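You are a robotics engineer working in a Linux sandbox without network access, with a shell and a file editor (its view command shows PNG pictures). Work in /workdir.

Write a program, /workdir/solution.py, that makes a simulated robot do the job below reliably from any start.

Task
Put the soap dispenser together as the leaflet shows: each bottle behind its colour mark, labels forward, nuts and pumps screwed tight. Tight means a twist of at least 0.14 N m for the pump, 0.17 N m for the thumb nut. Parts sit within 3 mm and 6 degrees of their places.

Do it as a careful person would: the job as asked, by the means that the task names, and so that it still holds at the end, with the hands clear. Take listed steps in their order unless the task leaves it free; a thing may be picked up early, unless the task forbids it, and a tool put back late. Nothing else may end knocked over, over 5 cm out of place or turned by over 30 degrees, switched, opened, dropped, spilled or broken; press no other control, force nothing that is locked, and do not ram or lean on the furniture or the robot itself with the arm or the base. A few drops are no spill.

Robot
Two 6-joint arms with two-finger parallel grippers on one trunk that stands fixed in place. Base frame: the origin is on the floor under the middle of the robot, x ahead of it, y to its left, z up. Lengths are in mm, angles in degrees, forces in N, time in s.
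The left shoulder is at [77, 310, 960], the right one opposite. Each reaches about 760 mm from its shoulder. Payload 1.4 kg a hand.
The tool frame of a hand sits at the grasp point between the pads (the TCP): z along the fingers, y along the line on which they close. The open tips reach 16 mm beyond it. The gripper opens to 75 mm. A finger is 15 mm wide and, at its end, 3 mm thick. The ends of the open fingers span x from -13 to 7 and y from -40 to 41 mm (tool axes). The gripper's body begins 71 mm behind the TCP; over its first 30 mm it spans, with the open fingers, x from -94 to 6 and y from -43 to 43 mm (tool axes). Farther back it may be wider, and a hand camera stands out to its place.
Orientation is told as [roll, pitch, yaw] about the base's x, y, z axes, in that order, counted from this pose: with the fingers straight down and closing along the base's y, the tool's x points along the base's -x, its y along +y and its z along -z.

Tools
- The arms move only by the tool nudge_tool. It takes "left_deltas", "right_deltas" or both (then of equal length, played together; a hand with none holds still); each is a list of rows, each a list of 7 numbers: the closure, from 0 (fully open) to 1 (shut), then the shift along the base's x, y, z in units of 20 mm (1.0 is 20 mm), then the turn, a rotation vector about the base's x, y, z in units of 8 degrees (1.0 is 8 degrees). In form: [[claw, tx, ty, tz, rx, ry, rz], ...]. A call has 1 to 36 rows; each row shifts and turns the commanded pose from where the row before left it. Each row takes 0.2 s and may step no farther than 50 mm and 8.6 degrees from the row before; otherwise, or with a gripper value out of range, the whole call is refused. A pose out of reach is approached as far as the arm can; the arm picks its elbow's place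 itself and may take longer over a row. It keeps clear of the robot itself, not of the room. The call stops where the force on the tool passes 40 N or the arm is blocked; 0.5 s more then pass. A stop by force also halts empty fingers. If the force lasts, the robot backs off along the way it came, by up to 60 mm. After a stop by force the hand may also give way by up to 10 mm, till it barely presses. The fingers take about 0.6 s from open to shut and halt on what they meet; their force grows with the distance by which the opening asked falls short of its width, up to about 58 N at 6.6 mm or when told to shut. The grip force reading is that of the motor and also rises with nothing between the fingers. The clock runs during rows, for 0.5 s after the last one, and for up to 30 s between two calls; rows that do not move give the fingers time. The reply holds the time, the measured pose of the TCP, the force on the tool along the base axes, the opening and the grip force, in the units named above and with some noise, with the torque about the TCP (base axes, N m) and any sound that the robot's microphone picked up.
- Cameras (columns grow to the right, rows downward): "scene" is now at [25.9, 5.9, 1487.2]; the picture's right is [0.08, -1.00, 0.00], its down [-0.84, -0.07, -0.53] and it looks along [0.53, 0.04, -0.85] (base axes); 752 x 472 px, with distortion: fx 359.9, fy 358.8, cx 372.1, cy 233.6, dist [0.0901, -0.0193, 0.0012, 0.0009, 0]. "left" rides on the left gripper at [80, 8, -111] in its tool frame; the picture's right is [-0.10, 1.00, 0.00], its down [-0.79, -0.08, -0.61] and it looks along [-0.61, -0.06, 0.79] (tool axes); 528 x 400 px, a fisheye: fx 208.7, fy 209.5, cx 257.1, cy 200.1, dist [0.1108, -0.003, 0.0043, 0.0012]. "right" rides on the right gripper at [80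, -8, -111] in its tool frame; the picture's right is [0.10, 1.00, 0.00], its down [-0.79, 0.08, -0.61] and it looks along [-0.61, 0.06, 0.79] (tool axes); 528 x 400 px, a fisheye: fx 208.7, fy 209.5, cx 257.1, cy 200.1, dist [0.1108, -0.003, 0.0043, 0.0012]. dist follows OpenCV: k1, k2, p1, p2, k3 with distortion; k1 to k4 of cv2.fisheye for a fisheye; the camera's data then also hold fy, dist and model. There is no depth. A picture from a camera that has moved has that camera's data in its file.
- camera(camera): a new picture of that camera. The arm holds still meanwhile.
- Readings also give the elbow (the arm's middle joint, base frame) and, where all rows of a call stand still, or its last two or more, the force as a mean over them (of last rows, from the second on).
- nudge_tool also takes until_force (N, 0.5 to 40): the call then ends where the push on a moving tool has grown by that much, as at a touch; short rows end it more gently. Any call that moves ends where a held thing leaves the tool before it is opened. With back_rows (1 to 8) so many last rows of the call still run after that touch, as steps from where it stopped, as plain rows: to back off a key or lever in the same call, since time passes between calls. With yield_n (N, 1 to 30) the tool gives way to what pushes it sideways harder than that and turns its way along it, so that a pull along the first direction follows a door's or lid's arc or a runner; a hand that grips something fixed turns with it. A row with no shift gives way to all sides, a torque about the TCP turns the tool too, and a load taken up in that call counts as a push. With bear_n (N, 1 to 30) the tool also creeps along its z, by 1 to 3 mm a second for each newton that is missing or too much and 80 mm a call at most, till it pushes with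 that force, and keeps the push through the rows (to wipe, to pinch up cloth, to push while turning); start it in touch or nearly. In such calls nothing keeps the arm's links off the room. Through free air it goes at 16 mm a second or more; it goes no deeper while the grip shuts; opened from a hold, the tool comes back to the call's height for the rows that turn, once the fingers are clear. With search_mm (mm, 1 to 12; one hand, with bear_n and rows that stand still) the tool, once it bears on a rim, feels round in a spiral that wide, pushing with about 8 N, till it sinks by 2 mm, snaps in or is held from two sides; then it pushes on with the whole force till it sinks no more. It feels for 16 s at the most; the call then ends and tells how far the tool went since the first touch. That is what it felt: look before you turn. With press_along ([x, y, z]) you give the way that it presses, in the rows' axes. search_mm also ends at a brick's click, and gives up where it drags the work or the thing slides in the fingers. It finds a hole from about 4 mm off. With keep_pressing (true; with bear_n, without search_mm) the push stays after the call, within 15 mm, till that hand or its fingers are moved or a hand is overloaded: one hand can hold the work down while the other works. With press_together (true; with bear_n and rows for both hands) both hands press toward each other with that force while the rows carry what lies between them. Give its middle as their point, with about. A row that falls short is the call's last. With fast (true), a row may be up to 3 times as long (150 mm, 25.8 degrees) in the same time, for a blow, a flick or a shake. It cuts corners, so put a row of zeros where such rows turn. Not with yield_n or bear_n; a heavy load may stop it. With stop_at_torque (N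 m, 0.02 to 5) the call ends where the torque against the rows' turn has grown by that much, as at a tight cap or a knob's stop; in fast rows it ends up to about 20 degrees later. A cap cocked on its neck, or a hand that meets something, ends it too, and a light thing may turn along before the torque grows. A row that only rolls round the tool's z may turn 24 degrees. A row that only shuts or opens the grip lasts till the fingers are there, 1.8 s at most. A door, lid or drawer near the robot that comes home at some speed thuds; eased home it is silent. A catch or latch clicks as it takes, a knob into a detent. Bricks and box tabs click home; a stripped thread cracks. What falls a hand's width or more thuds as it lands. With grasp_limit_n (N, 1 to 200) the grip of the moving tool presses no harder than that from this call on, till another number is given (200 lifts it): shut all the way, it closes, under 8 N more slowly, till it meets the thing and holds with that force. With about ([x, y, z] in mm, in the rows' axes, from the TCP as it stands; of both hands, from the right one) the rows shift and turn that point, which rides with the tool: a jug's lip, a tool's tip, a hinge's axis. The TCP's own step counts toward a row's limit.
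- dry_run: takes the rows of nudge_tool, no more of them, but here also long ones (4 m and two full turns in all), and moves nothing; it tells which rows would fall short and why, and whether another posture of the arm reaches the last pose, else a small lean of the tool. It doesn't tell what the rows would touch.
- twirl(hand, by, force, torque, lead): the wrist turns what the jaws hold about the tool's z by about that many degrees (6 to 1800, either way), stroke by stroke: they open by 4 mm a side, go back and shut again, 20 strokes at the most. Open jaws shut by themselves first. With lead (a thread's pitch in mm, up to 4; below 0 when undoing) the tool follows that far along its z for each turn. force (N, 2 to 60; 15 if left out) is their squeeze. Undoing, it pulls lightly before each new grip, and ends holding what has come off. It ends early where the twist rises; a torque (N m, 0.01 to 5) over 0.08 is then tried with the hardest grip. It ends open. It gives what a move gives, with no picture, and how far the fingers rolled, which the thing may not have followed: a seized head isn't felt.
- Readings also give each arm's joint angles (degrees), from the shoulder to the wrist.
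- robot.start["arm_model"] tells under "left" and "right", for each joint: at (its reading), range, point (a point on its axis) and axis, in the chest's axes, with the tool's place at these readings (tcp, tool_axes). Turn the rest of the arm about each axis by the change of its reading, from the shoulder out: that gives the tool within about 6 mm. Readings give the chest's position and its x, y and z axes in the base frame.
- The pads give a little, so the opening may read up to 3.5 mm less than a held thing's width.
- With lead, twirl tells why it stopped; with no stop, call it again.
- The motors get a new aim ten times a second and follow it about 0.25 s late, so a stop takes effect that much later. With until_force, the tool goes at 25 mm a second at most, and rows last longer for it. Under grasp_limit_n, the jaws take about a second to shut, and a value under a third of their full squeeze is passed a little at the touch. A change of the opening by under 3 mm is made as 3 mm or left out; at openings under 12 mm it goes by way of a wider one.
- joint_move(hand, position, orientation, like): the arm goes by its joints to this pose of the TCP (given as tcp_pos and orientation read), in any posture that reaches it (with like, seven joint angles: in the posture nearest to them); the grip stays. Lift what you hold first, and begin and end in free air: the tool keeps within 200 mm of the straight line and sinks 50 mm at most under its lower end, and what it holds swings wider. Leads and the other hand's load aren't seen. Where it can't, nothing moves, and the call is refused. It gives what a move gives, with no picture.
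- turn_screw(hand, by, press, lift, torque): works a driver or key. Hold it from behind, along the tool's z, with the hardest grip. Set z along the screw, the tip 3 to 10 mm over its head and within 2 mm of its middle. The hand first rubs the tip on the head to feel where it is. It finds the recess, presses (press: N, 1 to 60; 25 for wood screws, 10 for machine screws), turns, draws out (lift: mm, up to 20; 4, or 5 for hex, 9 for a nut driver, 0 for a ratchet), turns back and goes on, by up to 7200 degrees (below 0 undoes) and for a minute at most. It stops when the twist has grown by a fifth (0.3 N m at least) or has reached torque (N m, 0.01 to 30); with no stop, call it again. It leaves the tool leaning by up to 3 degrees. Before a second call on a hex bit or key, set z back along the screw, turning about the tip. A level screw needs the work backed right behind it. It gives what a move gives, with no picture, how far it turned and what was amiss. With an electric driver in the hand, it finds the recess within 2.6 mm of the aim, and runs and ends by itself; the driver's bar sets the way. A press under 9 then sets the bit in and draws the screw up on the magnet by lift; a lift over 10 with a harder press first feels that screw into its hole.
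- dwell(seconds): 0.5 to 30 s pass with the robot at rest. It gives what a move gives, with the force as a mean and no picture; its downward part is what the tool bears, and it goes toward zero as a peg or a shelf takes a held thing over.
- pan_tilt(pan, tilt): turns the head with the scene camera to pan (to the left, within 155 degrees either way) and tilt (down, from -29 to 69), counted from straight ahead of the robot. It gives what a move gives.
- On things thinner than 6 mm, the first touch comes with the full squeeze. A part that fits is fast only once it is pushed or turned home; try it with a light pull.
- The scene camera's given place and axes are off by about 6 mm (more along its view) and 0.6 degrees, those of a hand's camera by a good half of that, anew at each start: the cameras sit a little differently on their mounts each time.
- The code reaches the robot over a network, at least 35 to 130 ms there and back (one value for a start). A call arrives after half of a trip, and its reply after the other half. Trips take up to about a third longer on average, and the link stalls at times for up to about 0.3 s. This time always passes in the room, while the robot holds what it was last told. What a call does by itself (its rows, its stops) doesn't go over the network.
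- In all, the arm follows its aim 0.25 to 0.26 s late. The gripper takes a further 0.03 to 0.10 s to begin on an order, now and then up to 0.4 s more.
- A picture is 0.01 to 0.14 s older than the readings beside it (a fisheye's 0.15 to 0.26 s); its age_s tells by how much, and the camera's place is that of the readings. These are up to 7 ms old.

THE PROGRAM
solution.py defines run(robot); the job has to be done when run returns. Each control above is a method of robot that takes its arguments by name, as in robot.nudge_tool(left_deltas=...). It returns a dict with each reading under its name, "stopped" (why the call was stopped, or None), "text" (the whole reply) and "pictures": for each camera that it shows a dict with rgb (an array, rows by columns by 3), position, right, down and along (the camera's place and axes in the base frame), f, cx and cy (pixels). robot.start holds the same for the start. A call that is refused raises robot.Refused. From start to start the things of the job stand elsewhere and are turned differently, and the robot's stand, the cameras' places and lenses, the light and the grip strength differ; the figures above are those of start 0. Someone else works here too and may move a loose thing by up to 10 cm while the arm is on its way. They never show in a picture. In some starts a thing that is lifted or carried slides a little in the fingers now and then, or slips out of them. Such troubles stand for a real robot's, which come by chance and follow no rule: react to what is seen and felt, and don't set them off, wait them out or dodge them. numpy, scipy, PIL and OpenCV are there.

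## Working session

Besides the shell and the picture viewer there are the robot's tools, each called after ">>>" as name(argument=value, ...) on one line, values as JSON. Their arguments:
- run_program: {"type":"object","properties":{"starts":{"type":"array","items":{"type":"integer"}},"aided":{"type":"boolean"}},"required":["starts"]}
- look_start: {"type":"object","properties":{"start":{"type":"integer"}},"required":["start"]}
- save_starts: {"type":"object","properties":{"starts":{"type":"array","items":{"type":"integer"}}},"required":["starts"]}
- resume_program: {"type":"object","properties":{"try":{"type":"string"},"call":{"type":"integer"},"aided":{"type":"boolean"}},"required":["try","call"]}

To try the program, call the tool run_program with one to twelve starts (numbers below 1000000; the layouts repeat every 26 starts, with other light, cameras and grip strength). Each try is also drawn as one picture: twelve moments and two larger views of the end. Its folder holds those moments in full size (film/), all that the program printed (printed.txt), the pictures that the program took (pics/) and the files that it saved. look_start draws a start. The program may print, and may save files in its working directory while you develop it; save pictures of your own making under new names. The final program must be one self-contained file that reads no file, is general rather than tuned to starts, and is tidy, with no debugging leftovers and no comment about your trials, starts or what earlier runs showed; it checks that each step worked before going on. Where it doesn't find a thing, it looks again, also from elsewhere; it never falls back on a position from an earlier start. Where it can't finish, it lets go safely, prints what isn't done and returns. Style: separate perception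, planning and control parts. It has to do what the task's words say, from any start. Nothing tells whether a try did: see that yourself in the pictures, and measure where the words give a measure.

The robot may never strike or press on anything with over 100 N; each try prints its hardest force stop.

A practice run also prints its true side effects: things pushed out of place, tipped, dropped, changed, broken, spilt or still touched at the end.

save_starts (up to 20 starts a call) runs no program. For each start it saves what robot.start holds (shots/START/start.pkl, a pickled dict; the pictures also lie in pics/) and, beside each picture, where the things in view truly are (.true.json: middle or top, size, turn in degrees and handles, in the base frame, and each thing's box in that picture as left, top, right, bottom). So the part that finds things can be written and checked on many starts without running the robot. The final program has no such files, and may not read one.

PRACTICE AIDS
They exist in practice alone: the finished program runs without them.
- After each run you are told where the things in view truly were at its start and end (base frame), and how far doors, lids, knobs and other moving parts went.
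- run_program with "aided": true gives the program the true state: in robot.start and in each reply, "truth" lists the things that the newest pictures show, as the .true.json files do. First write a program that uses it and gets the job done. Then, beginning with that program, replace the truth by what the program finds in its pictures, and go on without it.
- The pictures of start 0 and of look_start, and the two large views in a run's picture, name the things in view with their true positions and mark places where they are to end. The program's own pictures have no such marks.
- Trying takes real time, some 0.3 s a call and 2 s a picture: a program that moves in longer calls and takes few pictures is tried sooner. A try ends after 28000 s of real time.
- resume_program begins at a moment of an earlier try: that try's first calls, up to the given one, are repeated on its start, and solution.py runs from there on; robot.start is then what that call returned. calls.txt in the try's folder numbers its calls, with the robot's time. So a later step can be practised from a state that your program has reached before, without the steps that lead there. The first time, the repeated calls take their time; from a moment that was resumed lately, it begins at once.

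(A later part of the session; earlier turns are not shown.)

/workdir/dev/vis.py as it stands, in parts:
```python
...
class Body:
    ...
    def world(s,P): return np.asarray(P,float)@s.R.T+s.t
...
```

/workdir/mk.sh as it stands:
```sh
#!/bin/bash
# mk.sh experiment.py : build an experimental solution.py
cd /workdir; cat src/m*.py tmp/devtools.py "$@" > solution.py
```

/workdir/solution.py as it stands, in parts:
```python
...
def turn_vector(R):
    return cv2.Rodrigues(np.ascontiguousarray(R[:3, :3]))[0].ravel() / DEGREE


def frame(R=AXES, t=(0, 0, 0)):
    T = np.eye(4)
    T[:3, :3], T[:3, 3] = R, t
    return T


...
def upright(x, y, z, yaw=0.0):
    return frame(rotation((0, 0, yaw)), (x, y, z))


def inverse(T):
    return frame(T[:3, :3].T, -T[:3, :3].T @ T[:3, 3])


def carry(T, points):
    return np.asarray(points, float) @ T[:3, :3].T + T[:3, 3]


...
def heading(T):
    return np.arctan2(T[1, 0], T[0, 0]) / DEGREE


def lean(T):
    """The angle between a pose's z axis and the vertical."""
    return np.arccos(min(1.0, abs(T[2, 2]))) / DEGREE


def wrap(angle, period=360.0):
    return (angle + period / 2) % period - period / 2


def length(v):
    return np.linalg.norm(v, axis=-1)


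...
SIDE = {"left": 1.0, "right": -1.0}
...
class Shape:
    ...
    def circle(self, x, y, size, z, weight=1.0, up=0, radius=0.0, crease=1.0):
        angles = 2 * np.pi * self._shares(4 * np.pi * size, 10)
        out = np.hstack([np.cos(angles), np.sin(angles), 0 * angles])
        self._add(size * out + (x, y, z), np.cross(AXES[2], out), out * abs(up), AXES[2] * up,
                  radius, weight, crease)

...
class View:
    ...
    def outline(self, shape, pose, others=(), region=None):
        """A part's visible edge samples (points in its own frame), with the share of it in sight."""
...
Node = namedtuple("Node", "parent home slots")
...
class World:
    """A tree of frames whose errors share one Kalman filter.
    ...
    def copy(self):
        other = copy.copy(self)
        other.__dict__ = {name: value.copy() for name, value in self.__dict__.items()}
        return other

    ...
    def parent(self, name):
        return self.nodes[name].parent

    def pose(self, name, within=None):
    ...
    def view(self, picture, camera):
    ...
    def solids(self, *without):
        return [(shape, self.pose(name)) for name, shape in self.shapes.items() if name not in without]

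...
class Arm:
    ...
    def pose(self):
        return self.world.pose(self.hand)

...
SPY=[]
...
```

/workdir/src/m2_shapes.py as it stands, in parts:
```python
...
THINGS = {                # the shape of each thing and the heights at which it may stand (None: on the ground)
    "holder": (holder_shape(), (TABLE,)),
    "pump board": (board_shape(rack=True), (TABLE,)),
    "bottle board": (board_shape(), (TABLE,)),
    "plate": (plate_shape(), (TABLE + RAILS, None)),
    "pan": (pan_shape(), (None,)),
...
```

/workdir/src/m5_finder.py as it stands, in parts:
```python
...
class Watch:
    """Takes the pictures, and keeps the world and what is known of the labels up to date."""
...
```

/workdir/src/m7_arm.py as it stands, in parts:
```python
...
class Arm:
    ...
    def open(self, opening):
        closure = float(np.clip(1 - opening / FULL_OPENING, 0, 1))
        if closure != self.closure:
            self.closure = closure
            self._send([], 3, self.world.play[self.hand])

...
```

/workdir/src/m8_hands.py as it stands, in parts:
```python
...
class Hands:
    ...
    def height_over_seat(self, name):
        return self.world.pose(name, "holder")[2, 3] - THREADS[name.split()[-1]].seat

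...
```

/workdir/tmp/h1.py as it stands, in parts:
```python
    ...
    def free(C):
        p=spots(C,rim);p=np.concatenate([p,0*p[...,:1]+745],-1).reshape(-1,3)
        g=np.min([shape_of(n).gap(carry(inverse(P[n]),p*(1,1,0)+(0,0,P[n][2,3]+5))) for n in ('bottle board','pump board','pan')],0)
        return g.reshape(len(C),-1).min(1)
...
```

```bash
cd /workdir && cat > tmp/devtools.py <<'E'


import pickle,time,base64,zlib,traceback,functools
np.set_printoptions(suppress=True,linewidth=200,precision=2)
TR=open('trace.txt','w');JOB=[None];SPY=[None]
def fmt(x): return str(np.round(x,2)) if isinstance(x,(float,np.floating)) else str(np.round(x,1)) if isinstance(x,np.ndarray) else str(x)
def note(*a):
    s=SPY[0];TR.write('%4d %5.0f '%(s.n,s.t)+' '.join(map(fmt,a))+'\n');TR.flush()
def rel(W,a,b):
    T=W.pose(a,b);return np.r_[T[:3,3],turn_vector(T)].round(1)
TNAMES={'dispenser holder':'holder','lock plate':'plate','thumb nut':'nut','drip pan':'pan','pump':'pump','bottle board':'bottle board','pump board':'pump board','shampoo refill bottle':'orange bottle','conditioner refill bottle':'white bottle','body wash refill bottle':'green bottle'}
CENTRE={'holder':(0,0,58),'plate':(0,0,2),'nut':(0,0,7.5),'pan':(0,0,8.5),'pump':(0,-5.5,-7.7),'bottle':(0,0,57),'board':(0,0,4)}
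def true_of(W,name):
    tr=SPY[0].truth
    if not tr or name not in W.nodes: return None
    k=name if name in TNAMES.values() else name.split()[-1]
    c=carry(W.pose(name),CENTRE[name.split()[-1]])
    ts=[t for t in tr if TNAMES.get(t['name'])==k]
    return min(ts,key=lambda t:length(np.array(t['centre'])-c)) if ts else None
def true_rel(W,name):
    """true centre in the true holder's frame, yaw, tilt, and the estimate's error in that frame"""
    t,h=true_of(W,name),true_of(W,'holder')
    if t is None: return ''
    H=upright(*h['centre'][:2],740,h['yaw']) if h and name!='holder' else frame()
    E=W.pose(name,'holder') if h and name!='holder' else W.pose(name)
    c=carry(inverse(H),t['centre']);y=wrap(t['yaw']-heading(H));e=carry(E,CENTRE[name.split()[-1]])-c
    return 'T(%.0f %.0f %.0f y%.0f t%s) err(%.1f %.1f %.1f y%.0f l%.0f)'%(*c,y,t['tilt'],*e,wrap(heading(E)-y,W.shapes[name].period) if name in W.shapes else 0,lean(E))
class Spy:
    def __init__(s,r): s._r=r;s.n=0;s.t=r.start['time_s'];s.start=r.start;s.Refused=r.Refused;s.truth=r.start.get('truth');s.last=None;s.log=[];s.pics=0
    def __getattr__(s,k):
        f=getattr(s._r,k)
        def g(**kw):
            out=f(**kw);s.n+=1;s.last=out;s.t=out.get('time_s',s.t)
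            if out.get('truth'): s.truth=out['truth']
            if out.get('stopped'): note('STOP',k,out['stopped'])
            snd=[l for l in out.get('text','').split('\n') if 'sound' in l.lower() or 'thud' in l.lower() or 'click' in l.lower()]
            if snd: note('SOUND',snd)
            s.log.append((s.n,k,kw,{a:b for a,b in out.items() if a not in('pictures','text','arm_model')}))
            return out
        return g
def pack_world(W):
    W=W.copy();W.nodes={k:tuple(v) for k,v in W.nodes.items()};W.shapes=list(W.shapes);return W.__dict__
def unpack_world(d):
    W=World.__new__(World);W.__dict__=d;W.nodes={k:Node(*v) for k,v in W.nodes.items()};W.shapes={k:THINGS[k][0] for k in W.shapes};return W
def checkpoint(J,tag):
    A={h:{k:v for k,v in a.__dict__.items() if k not in('robot','world')} for h,a in J.hands.arms.items()}
    for a in A.values(): a['reply']={k:v for k,v in a['reply'].items() if k not in('pictures','truth','arm_model')}
    rest=lambda o,skip:{k:v for k,v in o.__dict__.items() if k not in skip}
    pickle.dump((pack_world(J.world),A,rest(J,('robot','world','watch','hands')),rest(J.watch,('robot','world','blanks')),rest(J.hands,('world','watch','arms')),FIRST[0],SPY[0].n),open('ck_%04d.pkl'%SPY[0].n,'wb'))
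FIRST=[None]
def restore(robot,blob):
    Wd,A,j,w,h,first,n=pickle.loads(zlib.decompress(base64.b64decode(blob)));robot.start=first;robot.n=n;J=Job(robot);W=unpack_world(Wd);J.world.__dict__=W.__dict__
    J.__dict__.update(j);J.watch.__dict__.update(w);J.hands.__dict__.update(h)
    for k,d in A.items(): J.hands.arms[k].__dict__.update(d)
    return J
def draw(world,view,sc=2):
    O=[view.outline(world.shapes[n],world.pose(n),world.solids(n)) for n in world.shapes];uv=np.vstack([o.pixels for o in O]+[np.zeros((0,2))])
    im=(255*np.clip(view.light/view.middle*.3,0,1)**(1/2.2)*(.6+.4*view.free[...,None])).astype(np.uint8)
    im=cv2.resize(np.ascontiguousarray(im[...,::-1]),None,fx=sc,fy=sc,interpolation=cv2.INTER_CUBIC)
    for u,v in uv: cv2.circle(im,(int(((u+.5)*sc-.5)*16),int(((v+.5)*sc-.5)*16)),11,(255,0,255),-1,cv2.LINE_AA,4)
    return im
def hook(cls,name,before=None,after=None):
    f=getattr(cls,name)
    @functools.wraps(f)
    def g(self,*a,**k):
        if before: before(self,*a)
        try: out=f(self,*a,**k)
        except Trouble as e:
            if not getattr(e,'noted',0): note('TROUBLE in',name,e);e.noted=1
            raise
        if after: after(self,out,*a)
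        return out
    setattr(cls,name,g)
LAST={}
def short(n): return n if ' ' not in n else n[:2]+n.split()[-1][:2]
hook(World,'observe',after=lambda W,m,view,*a:LAST.__setitem__('m',m) if W is JOB[0].world and not a else None)
_pic=Watch.picture
def picture(self,camera):
    out=self.robot.camera(camera=camera);pickle.dump((pack_world(self.world),camera,out['pictures'][camera],out.get('truth')),open('w_%04d.pkl'%SPY[0].n,'wb'))
    return self.world.view(out['pictures'][camera],camera)
Watch.picture=picture
def after_learn(w,out,view):
    W=w.world;cv2.imwrite('o_%04d.jpg'%SPY[0].n,draw(W,view),[1,80])
    note('  see',view.camera[0],' '.join('%s%s:%.2f/%.2f/%.2f'%('!' if n in out[1] else '',short(n),*m) for n,m in LAST.get('m',{}).items() if m.share>.1))
    n=LAST.get('focus')
    if n in W.shapes: note('     ',n,'on',W.parent(n),true_rel(W,n),'grip %s'%rel(W,n,W.parent(n)) if W.parent(n) in SIDE else '',w.labels.get(n,''))
hook(Watch,'learn',after=after_learn)
hook(Watch,'search',after=lambda w,out,view,n,*a:note('search',n,out,true_rel(w.world,n) if out else ''))
hook(Watch,'see')
def at_step(J,what,method,*a):
    LAST['focus']=a[0] if a else {'fit_plate':'plate','fit_pan':'pan'}.get(method.__name__,'holder');checkpoint(J,what);note('==',what)
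    pickle.dump(SPY[0].log,open('log.pkl','wb'))
def after_step(J,ok,what,*a):
    n=LAST['focus'];note('== done' if ok else '== FAILED',what,true_rel(J.world,n),'| holder',true_rel(J.world,'holder'))
hook(Job,'attempt',at_step,after_step)
def brief(a): return [x for x in a if isinstance(x,(str,int,float))]
for _n in 'park travel line_up grip take bring let_go drag feed start_thread tighten put_back set_down clear shut_on'.split():
    hook(Hands,_n,before=(lambda _n:lambda s,*a:note(_n,*brief(a)) if _n!='park' else None)(_n),after=(lambda s,o,h,*a:note('  opening',s.arms[h].opening)) if _n=='shut_on' else None)
hook(Hands,'stroke',after=lambda s,o,h,n,around,start,last,free:note('  stroke',h,start-o[0],'twists',np.round(o[1],2).tolist(),'free',float(np.median(free)),'h',s.height_over_seat(n)))
hook(Arm,'settle',after=lambda s,o,pose:note('  settle miss',(s.pose[:3,3]-pose[:3,3]),turn_vector(s.pose@inverse(pose))))
hook(Arm,'slide',after=lambda s,o,a,pose,*r:note('  slide miss',(s.pose[:3,3]-pose[:3,3]),turn_vector(s.pose@inverse(pose)),'F',np.array(s.reply[s.hand+'_force'])))
for _n in 'fit_bottle fit_plate fit_nut fit_pump fit_pan check stand_holder get_acquainted inspect'.split(): hook(Job,_n)
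_cg=choose_grasp
def choose_grasp(W,n,ways):
    p=_cg(W,n,ways);note('plan',n,p.hand,'tilt',lean(p.grasp),'cost',p.way.cost);return p
BLOB=None;FROM=0;UNTIL=99
def run(robot):
    robot=SPY[0]=Spy(robot);FIRST[0]={k:v for k,v in robot.start.items() if k not in('arm_model','truth')}
    J=JOB[0]=restore(robot,BLOB) if BLOB else Job(robot);FIRST[0]={k:v for k,v in robot.start.items() if k not in('arm_model','truth')}
    steps=J.steps;J.steps=lambda:steps()[FROM:UNTIL]
    global checkpoint
    _ck=checkpoint
    def checkpoint(J,t):
        s=J.__dict__.pop('steps');_ck(J,t);J.steps=s
    try: J.run()
    except Exception: note(traceback.format_exc());raise
    finally: pickle.dump(robot.log,open('log.pkl','wb'))
    if robot.truth:
        for n in J.world.shapes: note('END',n,true_rel(J.world,n))
E
./mk.sh; python3 -c "import ast;ast.parse(open('solution.py').read())"; grep -n "time_s" -r src tmp/e1*.py | head -3; df -h /workdir | tail -1
```

```text
/dev/vda        252G  2.2G   79G   3% /
```

```bash
cd /workdir && echo "UNTIL=5;TRIES=2" > tmp/x.py && ./mk.sh tmp/x.py
```

```text
(no output)
```

>>> run_program(starts=[26,27,28,29], aided=true)

```text
start 26: the program ran to its end; ended at 255 s after 107 calls; force stops 0; side effects: none; picture: runs/023_start26/film.png
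truly, at the start (base frame, mm): dispenser holder middle [467.0, 77.0, 798.0], turned -64.0 degrees; shampoo refill bottle middle [546.0, 324.0, 806.0], turned -30.0 degrees; conditioner refill bottle middle [487.0, 420.0, 806.0], turned -119.0 degrees; body wash refill bottle middle [456.0, 303.0, 806.0], turned -143.0 degrees; lock plate middle [414.0, -154.0, 763.0], turned 6.0 degrees; drip pan middle [357.0, 403.0, 757.0], turned -83.0 degrees; pump middle [558.0, -134.0, 813.0], turned -84.0 degrees; pump middle [565.0, -204.0, 813.0], turned -84.0 degrees; pump middle [572.0, -274.0, 813.0], turned -84.0 degrees; thumb nut middle [373.0, -269.0, 756.0], turned -166.0 degrees; thumb nut middle [473.0, -277.0, 756.0], turned -61.0 degrees; note block middle [308.0, 585.0, 780.0], turned -86.0 degrees; bottle board middle [449.0, 390.0, 744.0], turned -83.0 degrees; steel cup middle [308.0, 680.0, 777.0], turned -90.0 degrees; green caddy middle [485.0, 630.0, 772.0], turned -90.0 degrees; pump board middle [456.0, -215.0, 780.0], turned -84.0 degrees
truly, at the end (base frame, mm): dispenser holder middle [364.0, 78.0, 798.0], turned -76.0 degrees; shampoo refill bottle middle [371.0, 137.0, 809.0], turned -76.0 degrees; conditioner refill bottle middle [385.0, 83.0, 809.0], turned -77.0 degrees; body wash refill bottle middle [399.0, 29.0, 809.0], turned -76.0 degrees; lock plate middle [414.0, -154.0, 763.0], turned 6.0 degrees; drip pan middle [357.0, 403.0, 757.0], turned -83.0 degrees; pump middle [558.0, -134.0, 813.0], turned -84.0 degrees; pump middle [565.0, -204.0, 813.0], turned -84.0 degrees; pump middle [572.0, -274.0, 813.0], turned -84.0 degrees; thumb nut middle [373.0, -269.0, 756.0], turned -166.0 degrees; thumb nut middle [473.0, -277.0,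 756.0], turned -61.0 degrees; bottle board middle [449.0, 390.0, 744.0], turned -83.0 degrees; pump board middle [456.0, -215.0, 780.0], turned -84.0 degrees; leaflet middle [782.0, 142.0, 873.0], turned -101.0 degrees
The dispenser is put together.

start 27: the program ran to its end; ended at 373 s after 163 calls; force stops 0; side effects: none; picture: runs/023_start27/film.png
truly, at the start (base frame, mm): dispenser holder middle [429.0, 134.0, 798.0], turned -12.0 degrees; shampoo refill bottle middle [555.0, 401.0, 806.0], turned -81.0 degrees; conditioner refill bottle middle [479.0, 502.0, 806.0], turned -75.0 degrees; body wash refill bottle middle [444.0, 401.0, 806.0], turned -31.0 degrees; lock plate middle [413.0, -109.0, 763.0], turned 1.0 degrees; drip pan middle [351.0, 350.0, 757.0], turned 112.0 degrees; pump middle [559.0, -101.0, 813.0], turned -89.0 degrees; pump middle [560.0, -171.0, 813.0], turned -89.0 degrees; pump middle [561.0, -241.0, 813.0], turned -89.0 degrees; thumb nut middle [351.0, -220.0, 756.0], turned -89.0 degrees; thumb nut middle [480.0, -223.0, 756.0], turned 111.0 degrees; note block middle [308.0, 635.0, 780.0], turned -86.0 degrees; bottle board middle [443.0, 439.0, 744.0], turned -81.0 degrees; steel cup middle [308.0, 730.0, 777.0], turned -90.0 degrees; green caddy middle [485.0, 680.0, 772.0], turned -90.0 degrees; pump board middle [450.0, -173.0, 780.0], turned -89.0 degrees
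truly, at the end (base frame, mm): dispenser holder middle [378.0, 87.0, 798.0], turned -73.0 degrees; shampoo refill bottle middle [382.0, 147.0, 809.0], turned -72.0 degrees; conditioner refill bottle middle [399.0, 94.0, 809.0], turned -73.0 degrees; body wash refill bottle middle [416.0, 40.0, 809.0], turned -73.0 degrees; lock plate middle [413.0, -109.0, 763.0], turned 1.0 degrees; drip pan middle [351.0, 350.0, 757.0], turned 112.0 degrees; pump middle [559.0, -101.0, 813.0], turned -89.0 degrees; pump middle [560.0, -171.0, 813.0], turned -89.0 degrees; pump middle [561.0, -241.0, 813.0], turned -89.0 degrees; thumb nut middle [351.0, -220.0, 756.0], turned -89.0 degrees; thumb nut middle [480.0, -223.0, 756.0], turned 111.0 degrees; bottle board middle [443.0, 439.0, 744.0], turned -81.0 degrees; pump board middle [450.0, -173.0, 780.0], turned -89.0 degrees; leaflet middle [784.0, 150.0, 873.0], turned -84.0 degrees
The dispenser is put together.

start 28: the program ran to its end; ended at 272 s after 107 calls; force stops 0; side effects: none; picture: runs/023_start28/film.png
truly, at the start (base frame, mm): dispenser holder middle [488.0, 132.0, 798.0], turned -49.0 degrees; shampoo refill bottle middle [555.0, 378.0, 806.0], turned -90.0 degrees; conditioner refill bottle middle [510.0, 488.0, 806.0], turned -90.0 degrees; body wash refill bottle middle [450.0, 378.0, 806.0], turned -90.0 degrees; lock plate middle [403.0, -86.0, 763.0], turned 2.0 degrees; drip pan middle [341.0, 449.0, 757.0], turned -52.0 degrees; pump middle [549.0, -77.0, 813.0], turned -88.0 degrees; pump middle [551.0, -147.0, 813.0], turned -88.0 degrees; pump middle [553.0, -217.0, 813.0], turned -88.0 degrees; thumb nut middle [342.0, -198.0, 756.0], turned -88.0 degrees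; thumb nut middle [448.0, -180.0, 756.0], turned -81.0 degrees; note block middle [308.0, 635.0, 780.0], turned -86.0 degrees; bottle board middle [450.0, 433.0, 744.0], turned -90.0 degrees; steel cup middle [308.0, 730.0, 777.0], turned -90.0 degrees; green caddy middle [485.0, 680.0, 772.0], turned -90.0 degrees; pump board middle [441.0, -150.0, 780.0], turned -88.0 degrees
truly, at the end (base frame, mm): dispenser holder middle [390.0, 67.0, 798.0], turned 1.0 degrees; shampoo refill bottle middle [333.0, 88.0, 809.0], turned 1.0 degrees; conditioner refill bottle middle [389.0, 89.0, 809.0], turned 1.0 degrees; body wash refill bottle middle [445.0, 90.0, 809.0], turned 0.0 degrees; lock plate middle [403.0, -86.0, 763.0], turned 2.0 degrees; drip pan middle [341.0, 449.0, 757.0], turned -52.0 degrees; pump middle [549.0, -77.0, 813.0], turned -88.0 degrees; pump middle [551.0, -147.0, 813.0], turned -88.0 degrees; pump middle [553.0, -217.0, 813.0], turned -88.0 degrees; thumb nut middle [342.0, -198.0, 756.0], turned -88.0 degrees; thumb nut middle [448.0, -180.0, 756.0], turned -81.0 degrees; pump board middle [441.0, -150.0, 780.0], turned -88.0 degrees; bottle board middle [450.0, 433.0, 744.0], turned -90.0 degrees; leaflet middle [756.0, 144.0, 873.0], turned -95.0 degrees
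The dispenser is put together.

start 29: the program ran to its end; ended at 270 s after 106 calls; force stops 0; side effects: none; picture: runs/023_start29/film.png
truly, at the start (base frame, mm): dispenser holder middle [370.0, 115.0, 798.0], turned 10.0 degrees; shampoo refill bottle middle [492.0, 391.0, 806.0], turned -98.0 degrees; conditioner refill bottle middle [463.0, 507.0, 806.0], turned -98.0 degrees; body wash refill bottle middle [388.0, 406.0, 806.0], turned -98.0 degrees; lock plate middle [375.0, -52.0, 763.0], turned -6.0 degrees; drip pan middle [302.0, 558.0, 757.0], turned -25.0 degrees; pump middle [520.0, -62.0, 813.0], turned -96.0 degrees; pump middle [513.0, -131.0, 813.0], turned -96.0 degrees; pump middle [506.0, -201.0, 813.0], turned -96.0 degrees; thumb nut middle [319.0, -176.0, 756.0], turned 133.0 degrees; thumb nut middle [431.0, -182.0, 756.0], turned -138.0 degrees; bottle board middle [396.0, 461.0, 744.0], turned -98.0 degrees; note block middle [258.0, 685.0, 780.0], turned -86.0 degrees; steel cup middle [258.0, 780.0, 777.0], turned -90.0 degrees; green caddy middle [435.0, 730.0, 772.0], turned -90.0 degrees; pump board middle [404.0, -120.0, 780.0], turned -96.0 degrees
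truly, at the end (base frame, mm): dispenser holder middle [337.0, 98.0, 798.0], turned 10.0 degrees; shampoo refill bottle middle [278.0, 109.0, 809.0], turned 9.0 degrees; conditioner refill bottle middle [333.0, 120.0, 809.0], turned 9.0 degrees; body wash refill bottle middle [388.0, 129.0, 809.0], turned 10.0 degrees; lock plate middle [375.0, -52.0, 763.0], turned -6.0 degrees; drip pan middle [302.0, 558.0, 757.0], turned -25.0 degrees; pump middle [520.0, -62.0, 813.0], turned -96.0 degrees; pump middle [513.0, -131.0, 813.0], turned -96.0 degrees; pump middle [506.0, -201.0, 813.0], turned -96.0 degrees; thumb nut middle [319.0, -176.0, 756.0], turned 133.0 degrees; thumb nut middle [431.0, -182.0, 756.0], turned -138.0 degrees; pump board middle [404.0, -120.0, 780.0], turned -96.0 degrees; bottle board middle [396.0, 461.0, 744.0], turned -98.0 degrees; leaflet middle [696.0, 216.0, 873.0], turned -92.0 degrees
The dispenser is put together.
```

```bash
cd /workdir; ls runs | tail -5
```

```text
022_start37
023_start26
023_start27
023_start28
023_start29
```

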